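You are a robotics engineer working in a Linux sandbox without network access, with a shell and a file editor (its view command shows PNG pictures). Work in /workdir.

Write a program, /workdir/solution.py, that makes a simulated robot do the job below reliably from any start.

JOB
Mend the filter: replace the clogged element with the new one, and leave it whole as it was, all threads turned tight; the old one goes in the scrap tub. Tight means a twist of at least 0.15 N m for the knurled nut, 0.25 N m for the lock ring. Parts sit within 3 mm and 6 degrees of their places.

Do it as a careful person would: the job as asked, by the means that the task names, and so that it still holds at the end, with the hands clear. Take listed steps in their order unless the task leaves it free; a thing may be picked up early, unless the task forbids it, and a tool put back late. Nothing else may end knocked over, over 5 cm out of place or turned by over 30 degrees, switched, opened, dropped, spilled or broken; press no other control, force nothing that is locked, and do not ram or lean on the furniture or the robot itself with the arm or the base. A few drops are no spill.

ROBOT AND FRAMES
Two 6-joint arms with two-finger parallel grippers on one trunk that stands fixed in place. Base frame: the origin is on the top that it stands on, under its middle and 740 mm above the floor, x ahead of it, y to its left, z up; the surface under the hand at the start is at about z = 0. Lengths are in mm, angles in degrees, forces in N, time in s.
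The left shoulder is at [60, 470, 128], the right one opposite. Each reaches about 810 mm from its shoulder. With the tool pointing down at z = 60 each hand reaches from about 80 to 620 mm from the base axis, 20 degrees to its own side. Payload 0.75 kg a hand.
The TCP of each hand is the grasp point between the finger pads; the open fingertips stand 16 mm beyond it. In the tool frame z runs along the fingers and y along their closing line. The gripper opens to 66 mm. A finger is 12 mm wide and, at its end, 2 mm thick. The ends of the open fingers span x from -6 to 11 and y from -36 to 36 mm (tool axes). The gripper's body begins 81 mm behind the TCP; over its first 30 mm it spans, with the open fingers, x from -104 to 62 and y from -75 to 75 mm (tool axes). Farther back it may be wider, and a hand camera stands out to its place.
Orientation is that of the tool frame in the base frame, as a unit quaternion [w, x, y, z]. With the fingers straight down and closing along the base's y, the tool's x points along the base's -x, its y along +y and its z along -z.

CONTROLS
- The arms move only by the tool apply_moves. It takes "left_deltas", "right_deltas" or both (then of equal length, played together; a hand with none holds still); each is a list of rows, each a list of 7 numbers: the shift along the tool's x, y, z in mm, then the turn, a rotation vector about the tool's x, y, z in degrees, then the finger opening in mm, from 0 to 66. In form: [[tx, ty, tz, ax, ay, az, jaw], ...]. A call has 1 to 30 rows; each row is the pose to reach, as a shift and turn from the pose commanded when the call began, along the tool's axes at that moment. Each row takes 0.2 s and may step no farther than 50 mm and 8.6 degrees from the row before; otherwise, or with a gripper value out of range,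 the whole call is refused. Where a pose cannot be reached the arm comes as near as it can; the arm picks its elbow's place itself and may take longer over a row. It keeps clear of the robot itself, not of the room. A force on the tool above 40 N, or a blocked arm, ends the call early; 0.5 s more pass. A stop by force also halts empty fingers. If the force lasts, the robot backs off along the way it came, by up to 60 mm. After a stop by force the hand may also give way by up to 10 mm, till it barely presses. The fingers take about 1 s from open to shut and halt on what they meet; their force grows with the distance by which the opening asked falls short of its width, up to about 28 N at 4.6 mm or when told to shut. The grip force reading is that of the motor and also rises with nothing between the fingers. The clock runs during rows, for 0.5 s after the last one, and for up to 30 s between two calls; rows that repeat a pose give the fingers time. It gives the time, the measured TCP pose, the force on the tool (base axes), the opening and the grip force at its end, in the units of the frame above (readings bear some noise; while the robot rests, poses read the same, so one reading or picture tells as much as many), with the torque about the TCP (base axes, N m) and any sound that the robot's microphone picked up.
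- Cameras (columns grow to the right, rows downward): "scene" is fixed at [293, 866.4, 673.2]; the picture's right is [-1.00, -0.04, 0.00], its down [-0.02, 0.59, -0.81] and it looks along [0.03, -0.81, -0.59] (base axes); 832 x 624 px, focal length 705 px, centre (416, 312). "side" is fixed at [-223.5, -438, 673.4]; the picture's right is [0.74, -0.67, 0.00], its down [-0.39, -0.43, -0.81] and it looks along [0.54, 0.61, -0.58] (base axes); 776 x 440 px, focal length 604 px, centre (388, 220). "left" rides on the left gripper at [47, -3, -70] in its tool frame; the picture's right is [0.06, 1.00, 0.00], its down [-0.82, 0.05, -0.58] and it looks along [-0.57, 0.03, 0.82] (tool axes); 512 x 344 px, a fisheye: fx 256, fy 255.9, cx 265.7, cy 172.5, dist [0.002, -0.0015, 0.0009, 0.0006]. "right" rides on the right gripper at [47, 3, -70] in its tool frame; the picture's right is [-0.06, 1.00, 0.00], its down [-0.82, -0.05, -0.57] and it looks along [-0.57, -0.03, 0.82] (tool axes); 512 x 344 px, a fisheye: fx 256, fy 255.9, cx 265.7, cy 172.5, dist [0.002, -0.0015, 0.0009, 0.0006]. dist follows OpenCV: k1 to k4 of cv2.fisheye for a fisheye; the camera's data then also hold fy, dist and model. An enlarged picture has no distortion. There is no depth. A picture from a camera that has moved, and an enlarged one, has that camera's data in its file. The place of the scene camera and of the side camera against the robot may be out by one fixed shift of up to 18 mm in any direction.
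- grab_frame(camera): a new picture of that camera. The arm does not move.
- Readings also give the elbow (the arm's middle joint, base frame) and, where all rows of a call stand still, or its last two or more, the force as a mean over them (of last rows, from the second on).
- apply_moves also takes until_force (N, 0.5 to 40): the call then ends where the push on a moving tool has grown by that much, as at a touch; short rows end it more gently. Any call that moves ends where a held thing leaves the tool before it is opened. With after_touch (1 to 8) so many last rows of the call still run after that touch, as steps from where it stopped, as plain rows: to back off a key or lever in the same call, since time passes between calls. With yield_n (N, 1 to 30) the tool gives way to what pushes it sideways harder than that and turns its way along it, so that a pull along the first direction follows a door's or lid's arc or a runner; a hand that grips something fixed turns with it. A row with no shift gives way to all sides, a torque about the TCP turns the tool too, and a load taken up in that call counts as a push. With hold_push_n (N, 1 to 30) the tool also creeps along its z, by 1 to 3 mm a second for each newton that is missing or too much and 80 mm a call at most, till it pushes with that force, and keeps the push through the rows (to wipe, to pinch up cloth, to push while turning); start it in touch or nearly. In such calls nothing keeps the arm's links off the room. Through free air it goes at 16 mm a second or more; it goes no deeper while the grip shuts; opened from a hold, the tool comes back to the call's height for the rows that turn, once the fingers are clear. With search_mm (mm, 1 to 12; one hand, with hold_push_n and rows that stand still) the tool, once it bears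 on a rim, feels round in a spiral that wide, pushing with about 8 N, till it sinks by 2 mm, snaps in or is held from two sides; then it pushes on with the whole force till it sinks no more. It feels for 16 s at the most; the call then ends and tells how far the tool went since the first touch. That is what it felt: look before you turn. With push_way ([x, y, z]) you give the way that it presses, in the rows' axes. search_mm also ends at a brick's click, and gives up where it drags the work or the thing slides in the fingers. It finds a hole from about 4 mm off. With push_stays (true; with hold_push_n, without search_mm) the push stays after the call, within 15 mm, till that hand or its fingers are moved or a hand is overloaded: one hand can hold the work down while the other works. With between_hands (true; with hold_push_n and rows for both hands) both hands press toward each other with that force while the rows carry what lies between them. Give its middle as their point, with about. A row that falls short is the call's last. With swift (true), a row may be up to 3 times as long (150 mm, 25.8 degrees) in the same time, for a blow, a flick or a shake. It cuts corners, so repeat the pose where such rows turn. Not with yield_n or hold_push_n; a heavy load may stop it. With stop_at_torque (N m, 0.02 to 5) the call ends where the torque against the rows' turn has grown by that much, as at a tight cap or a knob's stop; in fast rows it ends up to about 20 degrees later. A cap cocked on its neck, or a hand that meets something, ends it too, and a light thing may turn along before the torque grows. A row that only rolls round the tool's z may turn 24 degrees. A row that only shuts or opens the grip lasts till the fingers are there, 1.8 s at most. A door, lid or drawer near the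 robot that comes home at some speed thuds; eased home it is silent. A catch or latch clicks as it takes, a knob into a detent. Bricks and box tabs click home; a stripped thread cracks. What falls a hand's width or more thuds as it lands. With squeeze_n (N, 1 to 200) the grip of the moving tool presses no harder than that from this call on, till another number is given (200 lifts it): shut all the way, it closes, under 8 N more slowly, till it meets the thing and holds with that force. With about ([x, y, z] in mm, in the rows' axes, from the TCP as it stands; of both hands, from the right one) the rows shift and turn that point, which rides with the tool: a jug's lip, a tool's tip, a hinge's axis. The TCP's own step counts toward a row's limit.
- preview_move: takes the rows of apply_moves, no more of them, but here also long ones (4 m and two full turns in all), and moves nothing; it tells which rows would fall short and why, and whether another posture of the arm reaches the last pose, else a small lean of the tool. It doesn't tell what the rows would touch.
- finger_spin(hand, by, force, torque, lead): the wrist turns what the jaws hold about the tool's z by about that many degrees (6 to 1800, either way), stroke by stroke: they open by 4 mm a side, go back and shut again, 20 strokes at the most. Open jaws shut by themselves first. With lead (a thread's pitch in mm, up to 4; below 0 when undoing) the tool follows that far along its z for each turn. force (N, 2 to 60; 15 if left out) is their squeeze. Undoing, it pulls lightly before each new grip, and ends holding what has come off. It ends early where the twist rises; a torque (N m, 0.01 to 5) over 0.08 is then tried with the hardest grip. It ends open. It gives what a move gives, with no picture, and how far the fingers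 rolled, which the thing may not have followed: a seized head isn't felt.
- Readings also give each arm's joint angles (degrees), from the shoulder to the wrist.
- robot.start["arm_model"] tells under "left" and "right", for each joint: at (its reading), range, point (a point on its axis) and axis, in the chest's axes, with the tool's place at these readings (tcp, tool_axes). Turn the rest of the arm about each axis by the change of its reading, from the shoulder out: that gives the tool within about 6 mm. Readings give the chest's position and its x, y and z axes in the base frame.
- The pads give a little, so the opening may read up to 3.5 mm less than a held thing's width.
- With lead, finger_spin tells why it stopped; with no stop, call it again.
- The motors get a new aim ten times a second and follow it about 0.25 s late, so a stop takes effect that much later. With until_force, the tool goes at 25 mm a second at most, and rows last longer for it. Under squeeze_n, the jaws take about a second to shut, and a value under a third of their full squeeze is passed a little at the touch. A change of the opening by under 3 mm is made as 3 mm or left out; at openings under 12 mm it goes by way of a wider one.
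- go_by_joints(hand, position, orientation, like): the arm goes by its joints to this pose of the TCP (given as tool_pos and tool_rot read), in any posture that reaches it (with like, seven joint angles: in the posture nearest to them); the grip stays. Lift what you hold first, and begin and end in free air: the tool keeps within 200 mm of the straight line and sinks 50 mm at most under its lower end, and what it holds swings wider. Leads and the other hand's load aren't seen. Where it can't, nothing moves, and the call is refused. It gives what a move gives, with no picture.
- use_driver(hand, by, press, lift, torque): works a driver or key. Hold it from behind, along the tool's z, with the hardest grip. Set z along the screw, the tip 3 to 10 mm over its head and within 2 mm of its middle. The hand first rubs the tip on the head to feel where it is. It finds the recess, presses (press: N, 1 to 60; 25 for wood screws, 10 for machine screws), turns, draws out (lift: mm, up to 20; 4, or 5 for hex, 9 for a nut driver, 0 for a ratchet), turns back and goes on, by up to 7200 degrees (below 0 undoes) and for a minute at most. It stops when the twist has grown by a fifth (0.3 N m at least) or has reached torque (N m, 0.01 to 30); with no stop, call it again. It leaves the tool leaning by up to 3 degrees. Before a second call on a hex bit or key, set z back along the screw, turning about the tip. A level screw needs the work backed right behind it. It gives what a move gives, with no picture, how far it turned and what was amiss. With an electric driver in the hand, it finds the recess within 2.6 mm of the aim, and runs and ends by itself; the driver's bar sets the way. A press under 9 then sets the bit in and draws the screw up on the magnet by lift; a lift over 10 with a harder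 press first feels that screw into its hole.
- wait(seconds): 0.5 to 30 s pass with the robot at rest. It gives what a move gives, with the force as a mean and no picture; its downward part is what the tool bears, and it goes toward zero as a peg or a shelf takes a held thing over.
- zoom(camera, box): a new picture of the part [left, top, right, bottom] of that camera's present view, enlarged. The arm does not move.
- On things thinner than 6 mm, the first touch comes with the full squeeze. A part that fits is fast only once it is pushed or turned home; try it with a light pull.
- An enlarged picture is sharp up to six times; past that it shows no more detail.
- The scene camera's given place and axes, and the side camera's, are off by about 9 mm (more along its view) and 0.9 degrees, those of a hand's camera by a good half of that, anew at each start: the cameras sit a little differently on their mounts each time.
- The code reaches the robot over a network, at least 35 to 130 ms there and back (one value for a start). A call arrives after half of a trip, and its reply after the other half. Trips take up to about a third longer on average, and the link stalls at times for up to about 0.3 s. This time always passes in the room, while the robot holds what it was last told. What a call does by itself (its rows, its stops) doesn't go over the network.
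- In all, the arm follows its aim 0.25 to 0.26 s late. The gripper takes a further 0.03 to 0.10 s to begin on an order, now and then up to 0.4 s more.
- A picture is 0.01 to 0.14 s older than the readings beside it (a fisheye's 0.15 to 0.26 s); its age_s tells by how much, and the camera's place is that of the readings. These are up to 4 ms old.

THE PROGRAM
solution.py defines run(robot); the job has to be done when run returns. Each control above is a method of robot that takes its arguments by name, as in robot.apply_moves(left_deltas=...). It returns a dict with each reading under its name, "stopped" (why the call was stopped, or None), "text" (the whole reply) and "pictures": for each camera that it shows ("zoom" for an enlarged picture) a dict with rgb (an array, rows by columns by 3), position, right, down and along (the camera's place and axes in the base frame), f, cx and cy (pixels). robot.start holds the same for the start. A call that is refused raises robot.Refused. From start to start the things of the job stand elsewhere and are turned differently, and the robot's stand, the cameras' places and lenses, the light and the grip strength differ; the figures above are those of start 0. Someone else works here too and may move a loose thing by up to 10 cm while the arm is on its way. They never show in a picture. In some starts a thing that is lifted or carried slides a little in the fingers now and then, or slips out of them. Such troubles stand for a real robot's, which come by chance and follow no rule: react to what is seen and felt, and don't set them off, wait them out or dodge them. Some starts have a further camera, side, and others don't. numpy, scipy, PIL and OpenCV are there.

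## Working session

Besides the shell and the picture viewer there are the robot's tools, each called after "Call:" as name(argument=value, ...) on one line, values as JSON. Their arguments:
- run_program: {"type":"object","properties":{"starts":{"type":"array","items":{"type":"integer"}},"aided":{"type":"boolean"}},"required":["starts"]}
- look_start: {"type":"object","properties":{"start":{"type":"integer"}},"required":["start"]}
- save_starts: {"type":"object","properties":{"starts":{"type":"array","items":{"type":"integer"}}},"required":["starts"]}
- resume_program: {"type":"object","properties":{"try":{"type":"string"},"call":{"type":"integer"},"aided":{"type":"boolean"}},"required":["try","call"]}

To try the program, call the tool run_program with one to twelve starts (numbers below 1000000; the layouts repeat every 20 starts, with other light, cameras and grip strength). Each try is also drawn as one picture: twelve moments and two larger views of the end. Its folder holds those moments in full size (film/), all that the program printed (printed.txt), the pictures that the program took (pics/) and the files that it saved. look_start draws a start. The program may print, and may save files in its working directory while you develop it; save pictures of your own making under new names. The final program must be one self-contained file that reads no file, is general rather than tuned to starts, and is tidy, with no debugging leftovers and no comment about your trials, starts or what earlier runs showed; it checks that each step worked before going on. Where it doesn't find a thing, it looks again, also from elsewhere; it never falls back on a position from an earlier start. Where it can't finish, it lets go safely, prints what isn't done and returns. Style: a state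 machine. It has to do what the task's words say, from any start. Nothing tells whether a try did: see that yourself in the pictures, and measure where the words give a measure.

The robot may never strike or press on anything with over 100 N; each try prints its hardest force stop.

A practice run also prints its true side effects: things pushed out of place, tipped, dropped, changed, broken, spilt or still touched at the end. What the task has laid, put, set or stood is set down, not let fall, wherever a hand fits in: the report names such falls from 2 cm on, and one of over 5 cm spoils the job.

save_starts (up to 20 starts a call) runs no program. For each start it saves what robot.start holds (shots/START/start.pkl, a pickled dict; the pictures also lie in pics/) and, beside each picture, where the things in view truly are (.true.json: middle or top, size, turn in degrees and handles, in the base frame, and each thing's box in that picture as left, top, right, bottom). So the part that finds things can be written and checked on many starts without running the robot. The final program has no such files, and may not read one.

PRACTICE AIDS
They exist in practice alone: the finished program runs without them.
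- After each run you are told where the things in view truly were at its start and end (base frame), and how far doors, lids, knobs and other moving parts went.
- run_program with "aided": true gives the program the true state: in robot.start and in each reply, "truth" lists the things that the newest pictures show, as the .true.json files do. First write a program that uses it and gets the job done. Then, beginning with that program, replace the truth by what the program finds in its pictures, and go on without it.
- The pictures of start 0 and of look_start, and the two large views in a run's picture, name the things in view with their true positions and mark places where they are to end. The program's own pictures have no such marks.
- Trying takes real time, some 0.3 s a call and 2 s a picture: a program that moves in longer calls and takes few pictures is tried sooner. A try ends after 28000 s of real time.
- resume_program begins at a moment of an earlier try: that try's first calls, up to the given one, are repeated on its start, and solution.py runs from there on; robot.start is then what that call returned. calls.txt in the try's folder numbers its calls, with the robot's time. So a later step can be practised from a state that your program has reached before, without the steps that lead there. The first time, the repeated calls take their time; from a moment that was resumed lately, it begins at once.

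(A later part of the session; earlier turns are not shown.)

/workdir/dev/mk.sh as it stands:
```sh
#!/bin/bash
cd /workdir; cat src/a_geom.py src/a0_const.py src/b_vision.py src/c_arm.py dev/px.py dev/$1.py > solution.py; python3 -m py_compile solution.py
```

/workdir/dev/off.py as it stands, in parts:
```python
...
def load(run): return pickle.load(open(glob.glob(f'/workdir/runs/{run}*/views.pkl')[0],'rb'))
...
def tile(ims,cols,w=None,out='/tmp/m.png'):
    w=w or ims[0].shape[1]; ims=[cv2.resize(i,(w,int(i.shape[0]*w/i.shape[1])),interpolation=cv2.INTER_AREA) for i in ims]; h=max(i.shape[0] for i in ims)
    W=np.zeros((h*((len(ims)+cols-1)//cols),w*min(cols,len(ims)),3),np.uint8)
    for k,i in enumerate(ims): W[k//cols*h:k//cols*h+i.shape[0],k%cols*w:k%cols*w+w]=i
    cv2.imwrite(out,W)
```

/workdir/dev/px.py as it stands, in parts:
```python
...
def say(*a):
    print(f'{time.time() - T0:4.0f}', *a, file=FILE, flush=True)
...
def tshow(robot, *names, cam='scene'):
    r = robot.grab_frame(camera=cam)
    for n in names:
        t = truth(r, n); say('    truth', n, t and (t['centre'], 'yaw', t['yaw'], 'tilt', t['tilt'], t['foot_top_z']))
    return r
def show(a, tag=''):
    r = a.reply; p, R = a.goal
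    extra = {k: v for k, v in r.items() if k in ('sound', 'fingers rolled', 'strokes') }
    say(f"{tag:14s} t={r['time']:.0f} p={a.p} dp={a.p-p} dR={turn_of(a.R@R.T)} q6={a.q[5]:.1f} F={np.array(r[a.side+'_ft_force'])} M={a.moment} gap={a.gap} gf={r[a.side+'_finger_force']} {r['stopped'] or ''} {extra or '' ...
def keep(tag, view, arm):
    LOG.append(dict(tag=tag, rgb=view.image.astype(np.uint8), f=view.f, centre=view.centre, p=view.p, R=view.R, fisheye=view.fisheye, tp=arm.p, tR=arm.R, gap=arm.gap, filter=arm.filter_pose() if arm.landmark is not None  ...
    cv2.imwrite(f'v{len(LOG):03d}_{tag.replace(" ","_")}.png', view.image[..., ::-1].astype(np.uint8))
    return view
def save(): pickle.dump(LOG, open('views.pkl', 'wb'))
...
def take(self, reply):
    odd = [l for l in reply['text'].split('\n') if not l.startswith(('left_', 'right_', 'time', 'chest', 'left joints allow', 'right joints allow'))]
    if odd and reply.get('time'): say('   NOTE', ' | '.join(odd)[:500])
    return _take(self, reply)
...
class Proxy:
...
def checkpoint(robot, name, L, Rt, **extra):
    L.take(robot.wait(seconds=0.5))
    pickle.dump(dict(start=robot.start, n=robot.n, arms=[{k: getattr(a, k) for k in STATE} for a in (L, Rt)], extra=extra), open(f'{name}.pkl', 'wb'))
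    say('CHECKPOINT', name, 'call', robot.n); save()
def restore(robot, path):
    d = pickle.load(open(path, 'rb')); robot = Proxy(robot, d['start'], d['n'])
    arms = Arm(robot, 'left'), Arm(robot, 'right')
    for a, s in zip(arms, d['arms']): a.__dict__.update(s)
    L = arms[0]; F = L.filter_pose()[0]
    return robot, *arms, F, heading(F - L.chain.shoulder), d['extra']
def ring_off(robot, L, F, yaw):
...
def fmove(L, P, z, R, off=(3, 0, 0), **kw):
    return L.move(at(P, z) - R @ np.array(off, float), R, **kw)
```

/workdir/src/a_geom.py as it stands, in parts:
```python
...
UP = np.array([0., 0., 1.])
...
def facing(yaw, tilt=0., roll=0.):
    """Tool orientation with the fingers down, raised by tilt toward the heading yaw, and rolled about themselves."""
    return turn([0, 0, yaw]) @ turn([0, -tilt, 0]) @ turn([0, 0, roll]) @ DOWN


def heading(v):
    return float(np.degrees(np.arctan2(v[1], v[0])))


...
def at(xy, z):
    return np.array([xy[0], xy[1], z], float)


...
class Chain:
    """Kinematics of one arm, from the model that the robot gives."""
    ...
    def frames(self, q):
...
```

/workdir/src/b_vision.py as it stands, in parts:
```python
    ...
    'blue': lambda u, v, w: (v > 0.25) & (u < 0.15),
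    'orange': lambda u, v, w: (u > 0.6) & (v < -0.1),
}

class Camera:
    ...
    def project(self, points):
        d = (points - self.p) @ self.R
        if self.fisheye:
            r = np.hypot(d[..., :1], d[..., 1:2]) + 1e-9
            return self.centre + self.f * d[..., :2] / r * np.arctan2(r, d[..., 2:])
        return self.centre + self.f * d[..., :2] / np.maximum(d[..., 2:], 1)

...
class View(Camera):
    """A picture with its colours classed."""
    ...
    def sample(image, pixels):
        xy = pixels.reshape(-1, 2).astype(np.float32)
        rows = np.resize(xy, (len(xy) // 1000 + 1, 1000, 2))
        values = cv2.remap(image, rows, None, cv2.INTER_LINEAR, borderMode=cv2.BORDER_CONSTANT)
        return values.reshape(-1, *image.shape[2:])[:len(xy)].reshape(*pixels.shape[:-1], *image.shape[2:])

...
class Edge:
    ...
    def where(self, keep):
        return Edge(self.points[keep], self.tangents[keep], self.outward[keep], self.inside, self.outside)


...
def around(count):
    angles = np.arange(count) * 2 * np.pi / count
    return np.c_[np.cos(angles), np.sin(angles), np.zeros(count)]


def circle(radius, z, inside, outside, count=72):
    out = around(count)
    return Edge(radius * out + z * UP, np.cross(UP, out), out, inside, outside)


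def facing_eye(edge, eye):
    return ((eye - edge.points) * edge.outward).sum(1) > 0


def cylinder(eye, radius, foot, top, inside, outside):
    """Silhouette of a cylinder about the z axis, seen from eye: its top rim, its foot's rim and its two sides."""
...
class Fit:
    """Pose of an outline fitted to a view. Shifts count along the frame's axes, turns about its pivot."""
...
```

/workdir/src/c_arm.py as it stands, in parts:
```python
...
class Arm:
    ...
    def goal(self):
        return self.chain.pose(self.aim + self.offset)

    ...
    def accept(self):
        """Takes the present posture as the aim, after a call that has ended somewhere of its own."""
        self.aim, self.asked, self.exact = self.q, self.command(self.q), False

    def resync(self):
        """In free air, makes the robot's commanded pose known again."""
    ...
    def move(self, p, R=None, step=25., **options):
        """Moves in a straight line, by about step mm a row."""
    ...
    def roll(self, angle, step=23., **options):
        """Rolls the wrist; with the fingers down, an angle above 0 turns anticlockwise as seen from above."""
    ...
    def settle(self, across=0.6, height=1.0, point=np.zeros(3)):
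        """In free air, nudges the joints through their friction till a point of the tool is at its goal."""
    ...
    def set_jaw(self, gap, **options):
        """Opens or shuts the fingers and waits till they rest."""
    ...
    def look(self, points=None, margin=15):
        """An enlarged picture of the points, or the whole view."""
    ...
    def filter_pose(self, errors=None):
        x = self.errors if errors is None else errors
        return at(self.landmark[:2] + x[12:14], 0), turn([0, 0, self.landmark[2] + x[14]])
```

View /tmp/m.png

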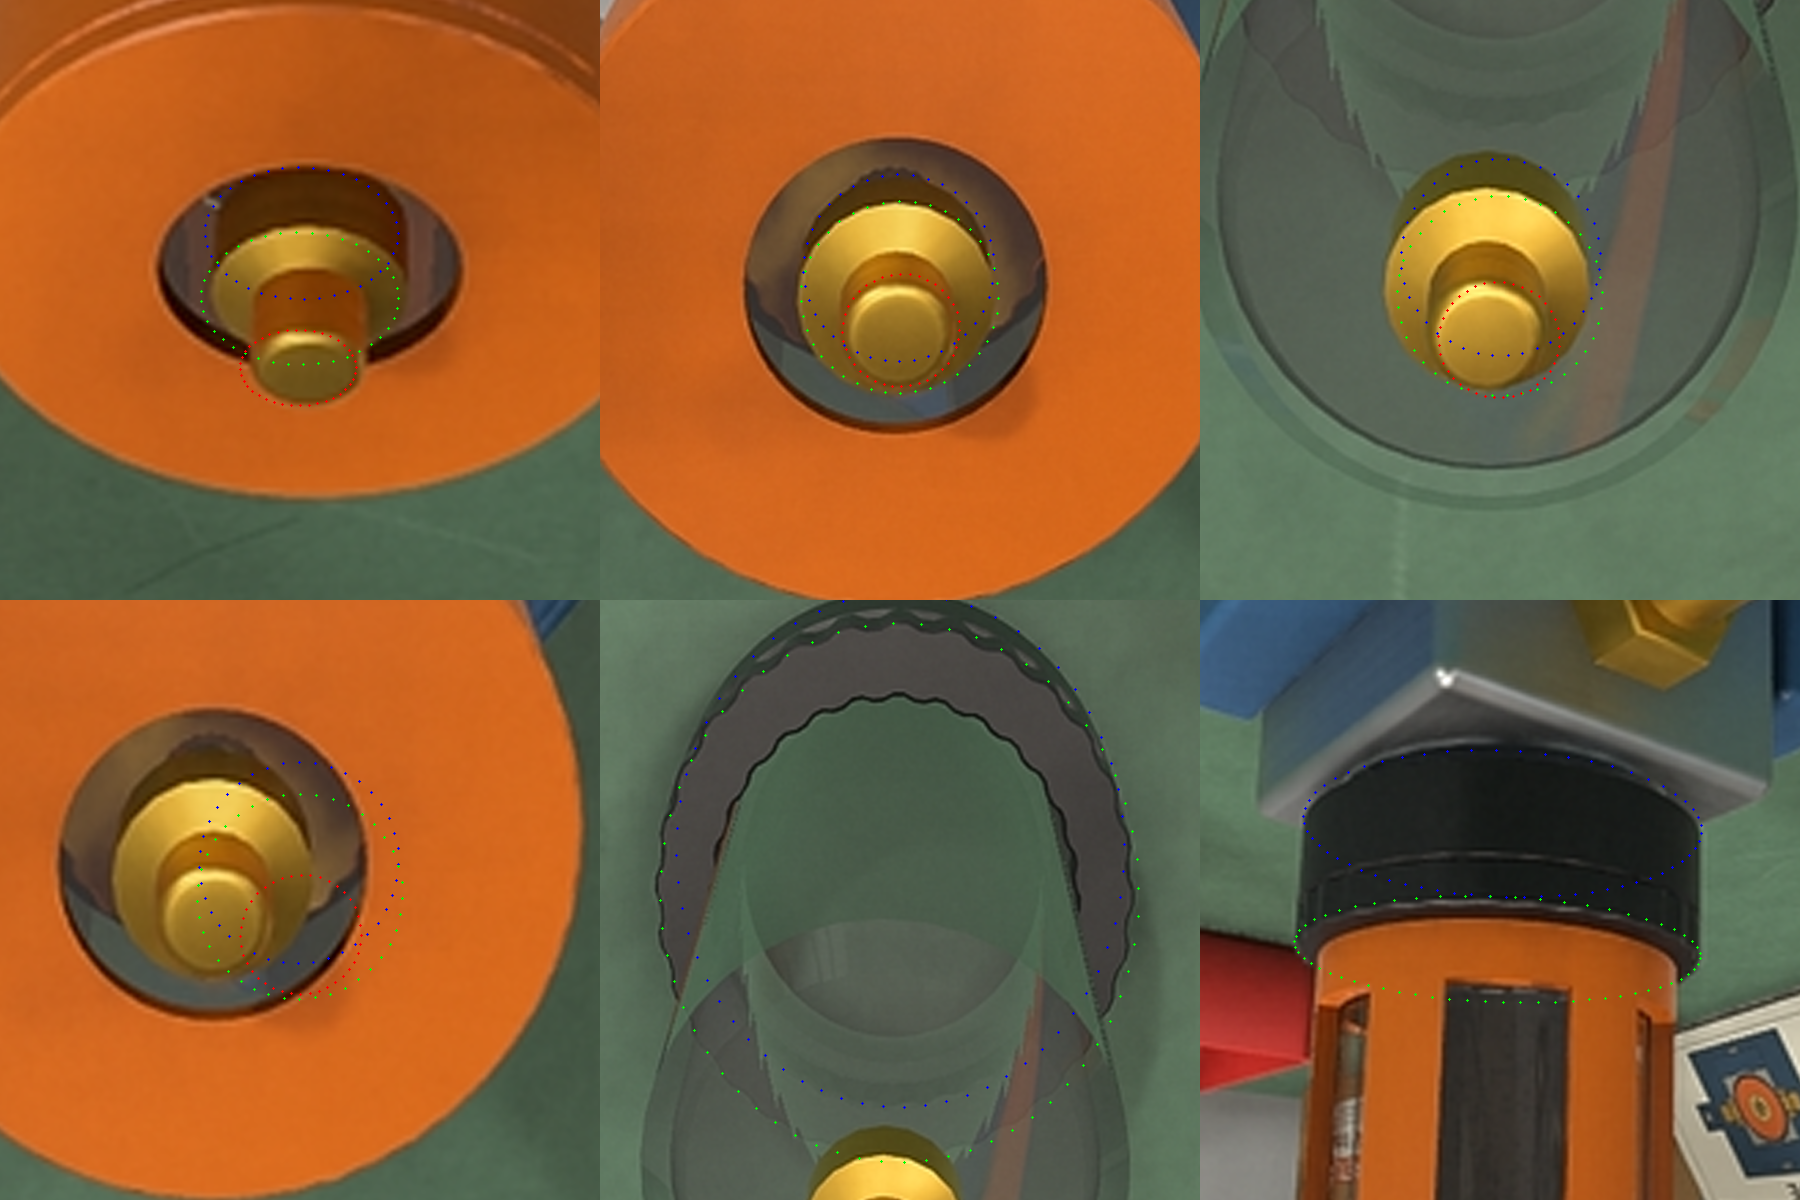

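```bash
cd /workdir && python3 - <<'E'
s=open('src/b_vision.py').read()
s=s.replace("""    'orange': lambda u, v, w: (u > 0.6) & (v < -0.1),
""","""    'dim': lambda u, v, w: w < -0.4,
    'deep blue': lambda u, v, w: (v > 0.58) & (u < 0.1),
    'orange': lambda u, v, w: (u > 0.62) & (v < -0.3),
    'brass': lambda u, v, w: (v < -0.3) & (u > 0.1) & (u < 0.62),
    'red': lambda u, v, w: (u > 0.8) & (v > -0.3),
    'brown': lambda u, v, w: (u > 0.31) & (u < 0.62) & (np.abs(v) < 0.16) & (w < 0),
    'white': lambda u, v, w: (np.hypot(u - 0.24, v - 0.1) < 0.15) & (w > -0.35),
""")
open('src/b_vision.py','w').write(s)
E
cat > src/d_parts.py <<'E'


# ---------------------------------------------------------------- parts

class Part:
    """A round part. Its own frame has its origin in the middle of its foot and z along its axis."""

    def __init__(self, name, colour, radius, height, seat, hold, tilt=0., squeeze=15.):
        self.name, self.colour, self.radius, self.height = name, colour, radius, height
        self.seat = seat        # height of its foot in the whole filter
        self.hold = hold        # height of the TCP above its foot when it is gripped
        self.tilt, self.squeeze = tilt, squeeze

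    def outline(self, eye):
        return cylinder(eye, self.radius, 0.4, self.height - 0.4, self.colour, 'not ' + self.colour)

    def corners(self, p, R, margin=0.):
        rim = (self.radius + margin) * around(8)
        return p + np.vstack([rim - margin * UP, rim + (self.height + margin) * UP]) @ R.T


class Guard(Part):
    def outline(self, eye):
        hole = circle(10.85, self.height, 'not orange', 'orange', 40)
        return super().outline(eye)[:2] + [hole.where(facing_eye(hole, eye))]


class Bowl(Part):
    """The bowl is clear: what shows is its brass drain and the lock ring round its foot."""

    hang = 0.

    def outline(self, eye):
        drain = cylinder(eye, 7, 100, 105.5, 'brass', 'not brass') + cylinder(eye, 3.7, 105.5, 111.7, 'brass', 'not brass')
        ring = cylinder(eye, 29.3, -self.hang, 18.5 - self.hang, 'dim', 'table')
        return drain + ring[1:]


GUARD = Guard('bowl guard', 'orange', 25.9, 92.2, 75.15, 77, tilt=12, squeeze=25)
BOWL = Bowl('clear filter bowl', 'brass', 22, 112, 64, 82, tilt=12)
NUT = Part('knurled nut', 'brass', 12.2, 13, 139, 18.5, squeeze=20)
BAFFLE = Part('baffle disc', 'deep blue', 17.5, 12, 127, 17.5, squeeze=12)
SEAL = Part('end seal', 'red', 13.5, 9, 118, 17.5, squeeze=12)
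OLD = Part('clogged element', 'brown', 14.05, 36, 82, 30, squeeze=12)
NEW = Part('new element', 'white', 14.05, 36, 82, 30, squeeze=12)
E
sed -i 's#src/c_arm.py dev/px.py#src/c_arm.py src/d_parts.py dev/px.py#' dev/mk.sh
cat >> dev/px.py <<'E'

def pfind(L, part, guess, yaw):
    R = facing(yaw, part.tilt); O = (3, 0, 6) if part.tilt else (3, 0, 0)
    fmove(L, guess, max(part.hold + 50, part.height + 45), R, O)
    v = keep(part.name + ' find', L.look(part.corners(at(guess, 0), np.eye(3), 12)), L)
    f = Fit(v, part.outline, at(guess, 0), np.eye(3), [10, 10, .01, .01, .01, .01], (50, 25, 10, 4))
    say('find', part.name, f.count, round(f.share, 2), np.median(f.misses).round(2), f.p)
    return f.p
def ppick(L, part, P, yaw, x=3):
    R = facing(yaw, part.tilt); O = (x, 0, 6) if part.tilt else (x, 0, 0)
    L.set_jaw(min(66, 2 * part.radius + 18))
    fmove(L, P, P[2] + part.hold + 8, R, O, step=6); fmove(L, P, P[2] + part.hold, R, O, step=3); L.settle(0.8, 0.7)
    L.set_jaw(0, squeeze_n=part.squeeze); show(L, 'grip')
    L.load = L.R.T @ (P - L.p), L.R.T
def inhand(L, part):
    p, R = L.p + L.R @ L.load[0], L.R @ L.load[1]
    v = keep(part.name + ' held', L.look(part.corners(p, R, 8)), L)
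    p, R = L.p + L.R @ L.load[0], L.R @ L.load[1]
    f = Fit(v, part.outline, p, R, [5, .5, 5, .5, 1 if part.height < 20 else 5, .01], (40, 20, 10, 4), frame=L.R, pivot=min(part.hold, part.height))
    say('inhand', part.name, f.count, round(f.share, 2), np.median(f.misses).round(2), f.x)
    L.load = L.R.T @ (f.p - L.p), L.R.T @ f.R
def carry(L, P, z, R=None, **kw):
    R = L.goal[1] if R is None else R
    return L.move(at(P, z) - R @ L.load[0], R, **kw)
def foot(L): return L.p + L.R @ L.load[0]
E
cat > dev/e11.py <<'E'
def run(robot):
    robot, L, Rt, F, yaw, _ = restore(robot, '/workdir/runs/017_start4/apart.pkl')
    for part, guess in ((OLD, (201, 151)), (SEAL, (180, 230)), (BAFFLE, (240, 240)), (NUT, (301, 248))):
        y = heading(np.array([*guess, 0]) - L.chain.shoulder)
        fmove(L, guess, 190, facing(y))
        P = pfind(L, part, guess, y); ppick(L, part, P, y, 0 if part is NUT else 3)
        carry(L, P, 30, step=10); inhand(L, part); carry(L, P, 165)
        R = facing(yaw, 0, 150 if part is NUT else 0)
        carry(L, F, 165, R); inhand(L, part)
        carry(L, F, 156, step=3); L.settle(0.5, 1.5, L.load[0]); tshow(robot, part.name, cam='left')
        for z in (152, 149, 146, 143, 140):
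            carry(L, F, z, step=2); show(L, f'z{z}'); say('      foot', foot(L))
        tshow(robot, part.name, cam='left')
        if part is NUT: break
        carry(L, F, part.seat + 5, step=4); show(L, 'near'); carry(L, F, part.seat - 3, step=2); show(L, 'down'); say('      foot', foot(L))
        L.set_jaw(2 * part.radius + 14); fmove(L, F, 190, R, step=10); tshow(robot, part.name, cam='left')
        v = keep(part.name + ' on', L.look(part.corners(at(F, part.seat), np.eye(3), 12)), L)
    checkpoint(robot, 'nutready', L, Rt, load=L.load)
    for k in range(6):
        L.roll(-50); show(L, f'roll {k}'); tshow(robot, NUT.name, cam='left')
    z = L.goal[0][2]; z0 = L.p[2]
    L.move(L.goal[0] + [0, 0, 12], step=3); say('rise', L.p[2] - z0); tshow(robot, NUT.name, cam='left')
    save()
E
dev/mk.sh e11
```

```text
(no output)
```

Call:
resume_program(try="017_start4", call=427, aided=true)

```text
start 4: the program ran to its end; ended at 763 s after 52 calls; force stops 1, the hardest at 44 N; side effects: none; picture: runs/018_start4/film.png
truly, at the start (base frame, mm): swirl vane middle [320.0, 50.0, 76.0], turned -90.0 degrees; new element middle [292.0, -149.0, 18.0], turned -142.0 degrees; end seal middle [320.0, 50.0, 122.0], turned -90.0 degrees; baffle disc middle [320.0, 50.0, 133.0], turned -90.0 degrees; clear filter bowl middle [320.0, 50.0, 120.0], turned -90.0 degrees; lock ring middle [320.0, 50.0, 64.0], turned -90.0 degrees; bowl guard middle [320.0, 50.0, 121.0], turned -90.0 degrees; clogged element middle [320.0, 50.0, 100.0], turned -90.0 degrees; scrap tub top [350.0, -280.0, 4.0], turned -90.0 degrees; scrap tub middle [350.0, -280.0, 23.0], turned -90.0 degrees
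truly, at the end (base frame, mm): swirl vane middle [320.0, 50.0, 76.0], turned -90.0 degrees; new element middle [292.0, -149.0, 18.0], turned -142.0 degrees; end seal middle [178.0, 228.0, 5.0], turned -95.0 degrees; baffle disc middle [237.0, 238.0, 6.0], turned -88.0 degrees; clear filter bowl middle [199.0, 369.0, 56.0], turned -67.0 degrees; knurled nut middle [299.0, 246.0, 7.0], turned 15.0 degrees; lock ring middle [199.0, 369.0, 10.0], turned -10.0 degrees; bowl guard middle [330.0, 398.0, 46.0], turned -47.0 degrees; clogged element middle [320.0, 49.0, 100.0], turned -85.0 degrees; scrap tub top [350.0, -280.0, 4.0], turned -90.0 degrees; scrap tub middle [350.0, -280.0, 23.0], turned -90.0 degrees; leaflet middle [669.0, -45.0, 133.0], turned -77.0 degrees
  return _methods._mean(a, axis=axis, dtype=dtype,
  ret = ret.dtype.type(ret / rcount)
```

```bash
cd /workdir && cut -c1-330 runs/018_start4/log.txt; tail -12 runs/018_start4/calls.txt | cut -c1-400; python3 - <<'E'
exec(open('dev/off.py').read())
V=load('018')
tile([cv2.putText(e['rgb'][...,::-1].copy(),e['tag'],(5,20),0,.7,(255,255,255),2) for e in V],5,380)
E
```

```text
 296 find clogged element 0 0.0 nan [201. 151.   0.]
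 311    settle False 14s [ -0.27   0.3  -13.57] [ 0.53 -1.66 -0.79] bias [ 0.03 -1.75 -0.96 -0.2   2.    0.05]
 313 grip           t=728 p=[203.62 145.87  28.83] dp=[ 1.41 -2.38 -1.17] dR=[-0.65 -0.33  0.2 ] q6=-3.1 F=[ 0.3 -0.8 -0.5] M=[-0.07 -0.01 -0.06] gap=0.0 gf=0.0  
 316 inhand clogged element 0 0.0 nan [0. 0. 0. 0. 0. 0.]
 322 inhand clogged element 2 0.02 0.15 [ 0.94  0.25  0.93 -0.12  0.11  0.  ]
 332    settle False 14s [-3.45  7.71  6.98] [ 0.02  0.89 -7.24] bias [ 0.02  0.16 -2.   -0.2   2.    0.05]
 334     truth clogged element ([320.0, 49.0, 100.0], 'yaw', -85.0, 'tilt', 0, [82.0, 118.0])
 335 z152           t=755 p=[325.28  46.91 171.14] dp=[ -0.78   0.9  -10.55] dR=[0.35 0.15 0.06] q6=-3.2 F=[ 2.4 -3.4  2.2] M=[ 0.07 -0.05  0.03] gap=0.0 gf=0.0  
 335       foot [321.41  53.11 141.5 ]
 336 z149           t=756 p=[325.28  47.02 168.94] dp=[-0.77  1.   -9.75] dR=[0.35 0.15 0.05] q6=-3.2 F=[ 1.  -2.6  0.2] M=[ 0.04 -0.01 -0.03] gap=0.0 gf=0.0  
 336       foot [321.42  53.22 139.3 ]
 337 z146           t=758 p=[325.27  46.73 166.03] dp=[-0.78  0.71 -9.66] dR=[0.26 0.21 0.03] q6=-3.2 F=[ 2.8 -4.8  1.7] M=[0.11 0.02 0.06] gap=0.0 gf=0.0  
 337       foot [321.38  52.88 136.38]
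 337 z143           t=759 p=[325.37  46.63 166.05] dp=[-0.68  0.62 -6.64] dR=[-0.18 -0.07  0.17] q6=-3.1 F=[ 1.8 -1.9  1.1] M=[ 0.06 -0.01  0.01] gap=0.0 gf=0.1  
 337       foot [321.61  52.55 136.33]
 338 z140           t=761 p=[325.37  46.74 166.06] dp=[-0.68  0.72 -3.63] dR=[-0.55 -0.25  0.16] q6=-3.1 F=[-1.5  3.   1. ] M=[-0.04  0.   -0.03] gap=0.0 gf=0.1  
 338       foot [321.7   52.46 136.29]
 340     truth clogged element ([320.0, 49.0, 100.0], 'yaw', -85.0, 'tilt', 0, [82.0, 118.0])
 343    NOTE stops so far: 1, the hardest at 44 N | stopped in row 11 (left hand): the force on the tool passed its limit at 44 N (the readings are from after the stop); the commanded pose is now the measured one
 343 PLAY FAILED    t=763 p=[325.15  47.36 166.42] dp=[0. 0. 0.] dR=[0. 0. 0.] q6=-3.2 F=[-1.8  2.8 -2.2] M=[ 0.    0.06 -0.04] gap=0.0 gf=0.1 stopped in row 11 (left hand): the force on the tool passed its limit at 44 N (the readings are from after the stop); the commanded pose is now the measured one 
468 750.6 s apply_moves
469 751.6 s apply_moves
470 752.6 s apply_moves
471 753.6 s apply_moves
472 753.7 s grab_frame
473 755.1 s apply_moves
474 756.5 s apply_moves
475 757.9 s apply_moves
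476 759.3 s apply_moves
477 760.7 s apply_moves
478 760.8 s grab_frame
479 763.4 s apply_moves
```

View /tmp/m.png

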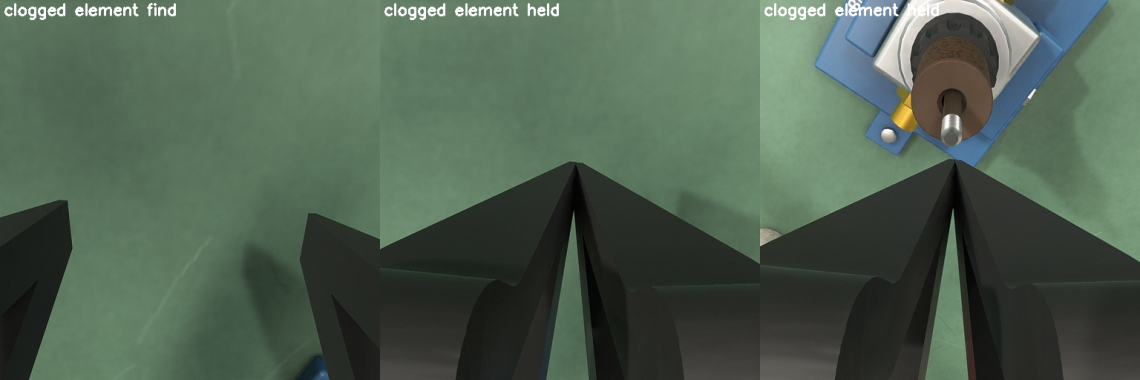

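```bash
cd /workdir && tail -5 runs/017_start4/calls.txt; head -3 runs/017_start4/calls.txt; sed -n '420,440p' runs/018_start4/calls.txt; cat runs/018_start4/printed.txt | head
```

```text
423 693.4 s apply_moves
424 694.6 s wait
425 694.7 s zoom
426 697.9 s apply_moves
427 699.0 s wait
1 0.8 s go_by_joints
2 1.6 s go_by_joints
3 4.8 s apply_moves
420 687.3 s wait
421 687.4 s zoom
422 690.0 s apply_moves
423 693.2 s apply_moves
424 694.5 s wait
425 694.6 s zoom
426 697.8 s apply_moves
427 698.9 s wait
428 700.9 s apply_moves
429 703.3 s apply_moves
430 704.4 s wait
431 704.5 s zoom
432 705.8 s apply_moves
433 708.5 s apply_moves
434 710.2 s apply_moves
435 711.2 s apply_moves
436 712.2 s apply_moves
437 713.2 s apply_moves
438 714.4 s apply_moves
439 715.4 s apply_moves
440 716.4 s apply_moves
numpy/_core/fromnumeric.py:3860: RuntimeWarning: Mean of empty slice.
  return _methods._mean(a, axis=axis, dtype=dtype,
numpy/_core/_methods.py:144: RuntimeWarning: invalid value encountered in scalar divide
  ret = ret.dtype.type(ret / rcount)
```

View /workdir/runs/018_start4/film.png

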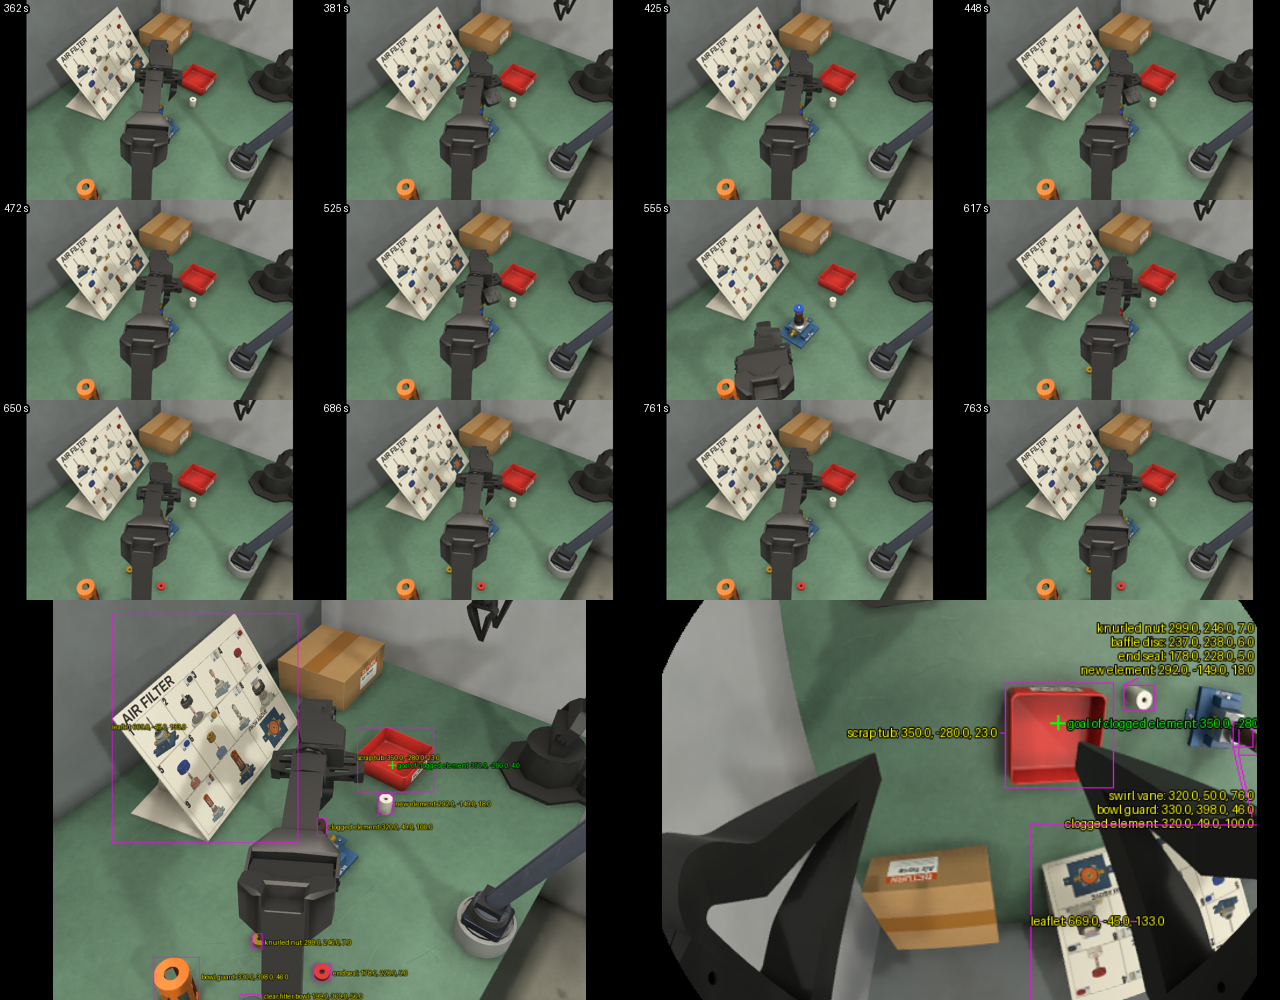

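```bash
cd /workdir && python3 - <<'E'
s=open('dev/px.py').read()
s=s.replace("""    d = pickle.load(open(path, 'rb')); robot = Proxy(robot, d['start'], d['n'])
""","""    d = pickle.load(open(path, 'rb')); now = robot.start; robot = Proxy(robot, d['start'], d['n'])
""").replace("""    L = arms[0]; F = L.filter_pose()[0]
    return robot""","""    for a in arms:
        q = a.q; a.take(now); say('restore', a.side, a.q - q)
        if np.abs(a.q - q).max() > 0.5: a.accept(); a.resync()
    L = arms[0]; F = L.filter_pose()[0]
    return robot""")
s=s.replace("""    L.load = L.R.T @ (P - L.p), L.R.T
""","""    L.load = L.R.T @ (P - L.p), L.R.T
    assert abs(L.gap - 2 * part.radius) < 4
""").replace("""    return f.p
def ppick""","""    assert f.share > 0.4
    return f.p
def ppick""").replace("""    L.load = L.R.T @ (f.p - L.p)""","""    assert f.share > 0.4
    L.load = L.R.T @ (f.p - L.p)""")
open('dev/px.py','w').write(s)
E
cat > dev/e11.py <<'E'
def run(robot):
    try: run2(robot)
    finally: save()
def run2(robot):
    robot, L, Rt, F, yaw, _ = restore(robot, '/workdir/runs/017_start4/apart.pkl')
    for part, guess in ((OLD, None), (SEAL, (180, 230)), (BAFFLE, (240, 240)), (NUT, (301, 248))):
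        if guess is None:
            fmove(L, F, 190, facing(yaw)); ppick(L, part, at(F, 82), yaw)
            for z in (90, 100, 120, 140, 165): carry(L, F, z, step=5); show(L, f'z{z}'); say('      foot', foot(L))
            inhand(L, part)
        else:
            y = heading(np.array([*guess, 0]) - L.chain.shoulder)
            fmove(L, guess, 190, facing(y))
            P = pfind(L, part, guess, y); ppick(L, part, P, y, 0 if part is NUT else 3)
            carry(L, P, 30, step=10); inhand(L, part); carry(L, P, 165)
        R = facing(yaw, 0, 150 if part is NUT else 0)
        carry(L, F, 165, R); inhand(L, part)
        carry(L, F, 156, step=3); L.settle(0.5, 1.5, L.load[0]); tshow(robot, part.name, cam='left')
        for z in (152, 149, 146, 143, 140):
            carry(L, F, z, step=2); show(L, f'z{z}'); say('      foot', foot(L))
        tshow(robot, part.name, cam='left')
        if part is NUT: break
        assert foot(L)[2] < 144
        carry(L, F, part.seat + 5, step=4); show(L, 'near'); carry(L, F, part.seat - 3, step=2); show(L, 'down'); say('      foot', foot(L))
        L.set_jaw(2 * part.radius + 14); fmove(L, F, 190, R, step=10); tshow(robot, part.name, cam='left')
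        v = keep(part.name + ' on', L.look(part.corners(at(F, part.seat), np.eye(3), 12)), L)
    checkpoint(robot, 'nutready', L, Rt, load=L.load)
    for k in range(6):
        L.roll(-50); show(L, f'roll {k}'); tshow(robot, NUT.name, cam='left')
    z = L.goal[0][2]; z0 = L.p[2]
    L.move(L.goal[0] + [0, 0, 12], step=3); say('rise', L.p[2] - z0); tshow(robot, NUT.name, cam='left')
E
dev/mk.sh e11
```

```text
(no output)
```

Call:
resume_program(try="017_start4", call=427, aided=true)

```text
start 4: the program crashed; ended at 759 s after 42 calls; force stops 0; side effects: none; picture: runs/019_start4/film.png
truly, at the start (base frame, mm): swirl vane middle [320.0, 50.0, 76.0], turned -90.0 degrees; new element middle [292.0, -149.0, 18.0], turned -142.0 degrees; end seal middle [320.0, 50.0, 122.0], turned -90.0 degrees; baffle disc middle [320.0, 50.0, 133.0], turned -90.0 degrees; clear filter bowl middle [320.0, 50.0, 120.0], turned -90.0 degrees; lock ring middle [320.0, 50.0, 64.0], turned -90.0 degrees; bowl guard middle [320.0, 50.0, 121.0], turned -90.0 degrees; clogged element middle [320.0, 50.0, 100.0], turned -90.0 degrees; scrap tub top [350.0, -280.0, 4.0], turned -90.0 degrees; scrap tub middle [350.0, -280.0, 23.0], turned -90.0 degrees
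truly, at the end (base frame, mm): swirl vane middle [320.0, 50.0, 76.0], turned -90.0 degrees; new element middle [292.0, -149.0, 18.0], turned -142.0 degrees; end seal middle [152.0, 302.0, 5.0], turned -91.0 degrees; baffle disc middle [237.0, 238.0, 6.0], turned -88.0 degrees; clear filter bowl middle [199.0, 369.0, 56.0], turned -67.0 degrees; knurled nut middle [299.0, 246.0, 7.0], turned 15.0 degrees; lock ring middle [199.0, 369.0, 10.0], turned -10.0 degrees; bowl guard middle [330.0, 398.0, 46.0], turned -47.0 degrees; clogged element middle [320.0, 50.0, 100.0], turned -84.0 degrees; scrap tub top [350.0, -280.0, 4.0], turned -90.0 degrees; scrap tub middle [350.0, -280.0, 23.0], turned -90.0 degrees
  return _methods._mean(a, axis=axis, dtype=dtype,
  ret = ret.dtype.type(ret / rcount)
Traceback (most recent call last):
  File "solution.py", line 776, in run
    try: run2(robot)
         ~~~~^^^^^^^
  File "solution.py", line 788, in run2
    P = pfind(L, part, guess, y); ppick(L, part, P, y, 0 if part is NUT else 3)
  File "solution.py", line 754, in pfind
    assert f.share > 0.4
           ^^^^^^^^^^^^^
AssertionError
```

```bash
cd /workdir && cut -c1-250 runs/019_start4/log.txt
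```

```text
   1 restore left [ 0.02  0.24  3.25 -0.04 -3.33  0.2 ]
   1 restore right [-0.26  0.17 -0.24  0.11  0.04 -0.22]
   9    settle True 2s [-0.97 -0.11 -1.05] [ 0.03 -0.02 -0.42] bias [ 0.08 -0.06  0.12 -0.2  -0.05 -0.16]
  13 grip           t=715 p=[323.3   50.38 110.97] dp=[-0.56  0.89 -1.03] dR=[ 0.33 -0.1  -0.09] q6=-3.2 F=[-0.3  1.5 -0.4] M=[-0.07  0.03 -0.03] gap=25.8 gf=9.7  
  15 z90            t=716 p=[322.42  51.18 118.96] dp=[-0.93  0.64 -0.01] dR=[ 0.17 -0.14 -0.06] q6=-3.2 F=[ 0.7 -2.5 -0.6] M=[-0.01 -0.01  0.01] gap=25.8 gf=10.0  
  15       foot [321.41  52.76  89.99]
  17 z100           t=718 p=[322.84  51.19 129.36] dp=[-0.51  0.64  0.38] dR=[ 0.02 -0.18 -0.02] q6=-3.2 F=[ 3.6 -4.   0.6] M=[ 0.04  0.06 -0.04] gap=25.8 gf=9.4  
  17       foot [321.85  52.68 100.38]
  19 z120           t=720 p=[322.78  51.78 149.15] dp=[-0.58  1.23  0.18] dR=[ 0.03 -0.19 -0.28] q6=-3.5 F=[ 0.1 -1.4 -1.3] M=[0.07 0.05 0.05] gap=25.8 gf=10.1  
  19       foot [321.8   53.28 120.18]
  21 z140           t=722 p=[323.39  51.05 171.46] dp=[0.04 0.5  2.49] dR=[-0.19 -0.33 -0.24] q6=-3.5 F=[-1.   1.9 -1.9] M=[ 0.01  0.04 -0.05] gap=25.8 gf=10.0  
  21       foot [322.48  52.44 142.48]
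  23 z165           t=724 p=[323.79  50.78 194.27] dp=[0.43 0.24 0.29] dR=[ 0.28 -0.2  -0.2 ] q6=-3.4 F=[ 2.  -3.6  1.2] M=[0.03 0.05 0.  ] gap=25.8 gf=9.7  
  23       foot [322.81  52.41 165.3 ]
  26 inhand clogged element 77 0.73 0.35 [-2.95 -0.02  0.58 -0.08  2.4  -0.  ]
  29 inhand clogged element 78 0.74 0.33 [ 0.1   0.01 -0.1   0.06 -0.1  -0.  ]
  35    settle True 4s [-0.37  1.29 -1.08] [ 0.02  0.39 -0.08] bias [ 0.09  0.01  0.04 -0.2  -0.05 -0.16]
  36     truth clogged element ([320.0, 51.0, 175.0], 'yaw', -84.0, 'tilt', 0, [156.0, 193.0])
  37 z152           t=735 p=[323.    51.72 181.77] dp=[ 0.52 -0.21  0.34] dR=[ 0.06 -0.34 -0.28] q6=-3.5 F=[ 1.6 -3.3  1.6] M=[0.09 0.05 0.02] gap=25.8 gf=9.5  
  37       foot [322.97  51.85 152.34]
  39 z149           t=736 p=[323.3   51.63 178.37] dp=[ 0.82 -0.31 -0.06] dR=[ 0.07 -0.35 -0.3 ] q6=-3.5 F=[ 4.  -6.1  2.4] M=[0.02 0.09 0.01] gap=25.8 gf=9.6  
  39       foot [323.27  51.76 148.94]
  41 z146           t=738 p=[322.5   52.25 172.05] dp=[ 0.02  0.31 -3.38] dR=[ 0.18 -0.15 -0.23] q6=-3.4 F=[ 0.3  0.3 -3.3] M=[-0.12 -0.04  0.02] gap=25.8 gf=9.4  
  41       foot [322.37  52.44 142.62]
  42 z143           t=739 p=[322.6   52.35 169.15] dp=[ 0.12  0.41 -3.28] dR=[ 0.18 -0.15 -0.24] q6=-3.5 F=[ 0.2  0.2 -3.1] M=[-0.1  -0.04  0.01] gap=25.8 gf=9.7  
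  42       foot [322.47  52.54 139.72]
  45 z140           t=741 p=[322.6   52.15 165.86] dp=[ 0.12  0.21 -3.57] dR=[ 0.28 -0.21 -0.26] q6=-3.4 F=[ 1.1 -1.1 -3. ] M=[-0.13 -0.01 -0.02] gap=25.8 gf=9.6  
  45       foot [322.5   52.39 136.43]
  46     truth clogged element ([320.0, 51.0, 155.0], 'yaw', -84.0, 'tilt', 0, [137.0, 173.0])
  49 near           t=745 p=[322.61  51.79 115.56] dp=[ 0.13 -0.15 -0.87] dR=[ 0.02 -0.18 -0.33] q6=-3.5 F=[-1.1  2.2 -3.1] M=[-0.1  -0.02  0.  ] gap=25.8 gf=10.1  
  51 down           t=747 p=[322.69  51.59 110.77] dp=[ 0.21 -0.35  2.34] dR=[-0.2  -0.31 -0.36] q6=-3.5 F=[-0.3  0.2  2.1] M=[ 0.04  0.09 -0.01] gap=25.8 gf=10.1  
  51       foot [322.64  51.58  81.34]
  55     truth clogged element ([320.0, 50.0, 100.0], 'yaw', -84.0, 'tilt', 0, [82.0, 118.0])
  63 find end seal 0 0.0 nan [180. 230.   0.]
```

```bash
cd /workdir && python3 - <<'E'
exec(open('dev/off.py').read())
ims=[]
for s in (0,3,7,12):
    st=pickle.load(open(f'shots/{s}/start.pkl','rb'))
    if s==0:
        c=Chain(st['arm_model']['left'],st['chest position']); print(c.points,c.axes,c.tcp,c.range,c.home); print(c.frames(np.array([60,15,55,0,90,0.])))
    gx,gy=np.mgrid[800:-300:-3,1000:-900:-3]
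    G=np.dstack([gx,gy,0*gx]).astype(float)
    row=[]
    for k in ('scene','side','left','right'):
        if k in st['pictures']:
            v=View(st['pictures'][k]); im=v.sample(v.image,v.project(G))[...,::-1].astype(np.uint8).copy()
            im[((G-v.p)@v.R[:,2])<0]=0
        else: im=np.zeros(G.shape,np.uint8)
        im[gx%200<3]=255; im[gy%200<3]=255
        ims.append(im)
tile(ims,4,500)
E
```

```text
[[ 59.9 470.   80.1]
 [ 59.9 470.  128.1]
 [124.2 359.8 406.1]
 [216.9 200.9 484.7]
 [263.2 121.5 524. ]
 [262.1 123.4 419.3]] [[ 0.    0.   -1.  ]
 [ 0.86  0.5   0.  ]
 [ 0.86  0.5   0.  ]
 [-0.46  0.79 -0.39]
 [ 0.86  0.5  -0.  ]
 [ 0.01 -0.02  1.  ]] [261.1 125.1 324.3] [[-175.  175.]
 [-104.   70.]
 [   2.  178.]
 [-175.  175.]
 [-105.  126.]
 [-175.  175.]] [ 59.74  13.43  53.41   0.02 114.34  59.45]
(array([302.62,  49.65, 317.3 ]), array([[-0.47,  0.87,  0.17],
       [ 0.81,  0.5 , -0.3 ],
       [-0.34, -0.  , -0.94]]), array([[ 59.9 , 470.  ,  80.1 ],
       [ 59.9 , 470.  , 128.1 ],
       [127.48, 352.95, 402.5 ],
       [221.49, 190.13, 470.84],
       [268.44, 108.76, 505.01],
       [286.37,  77.8 , 406.59]]), array([[ 0.  ,  0.  , -1.  ],
       [ 0.87,  0.5 ,  0.  ],
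       [ 0.87,  0.5 ,  0.  ],
       [-0.47,  0.81, -0.34],
       [ 0.87,  0.5 , -0.  ],
       [-0.17,  0.3 ,  0.94]]))
```

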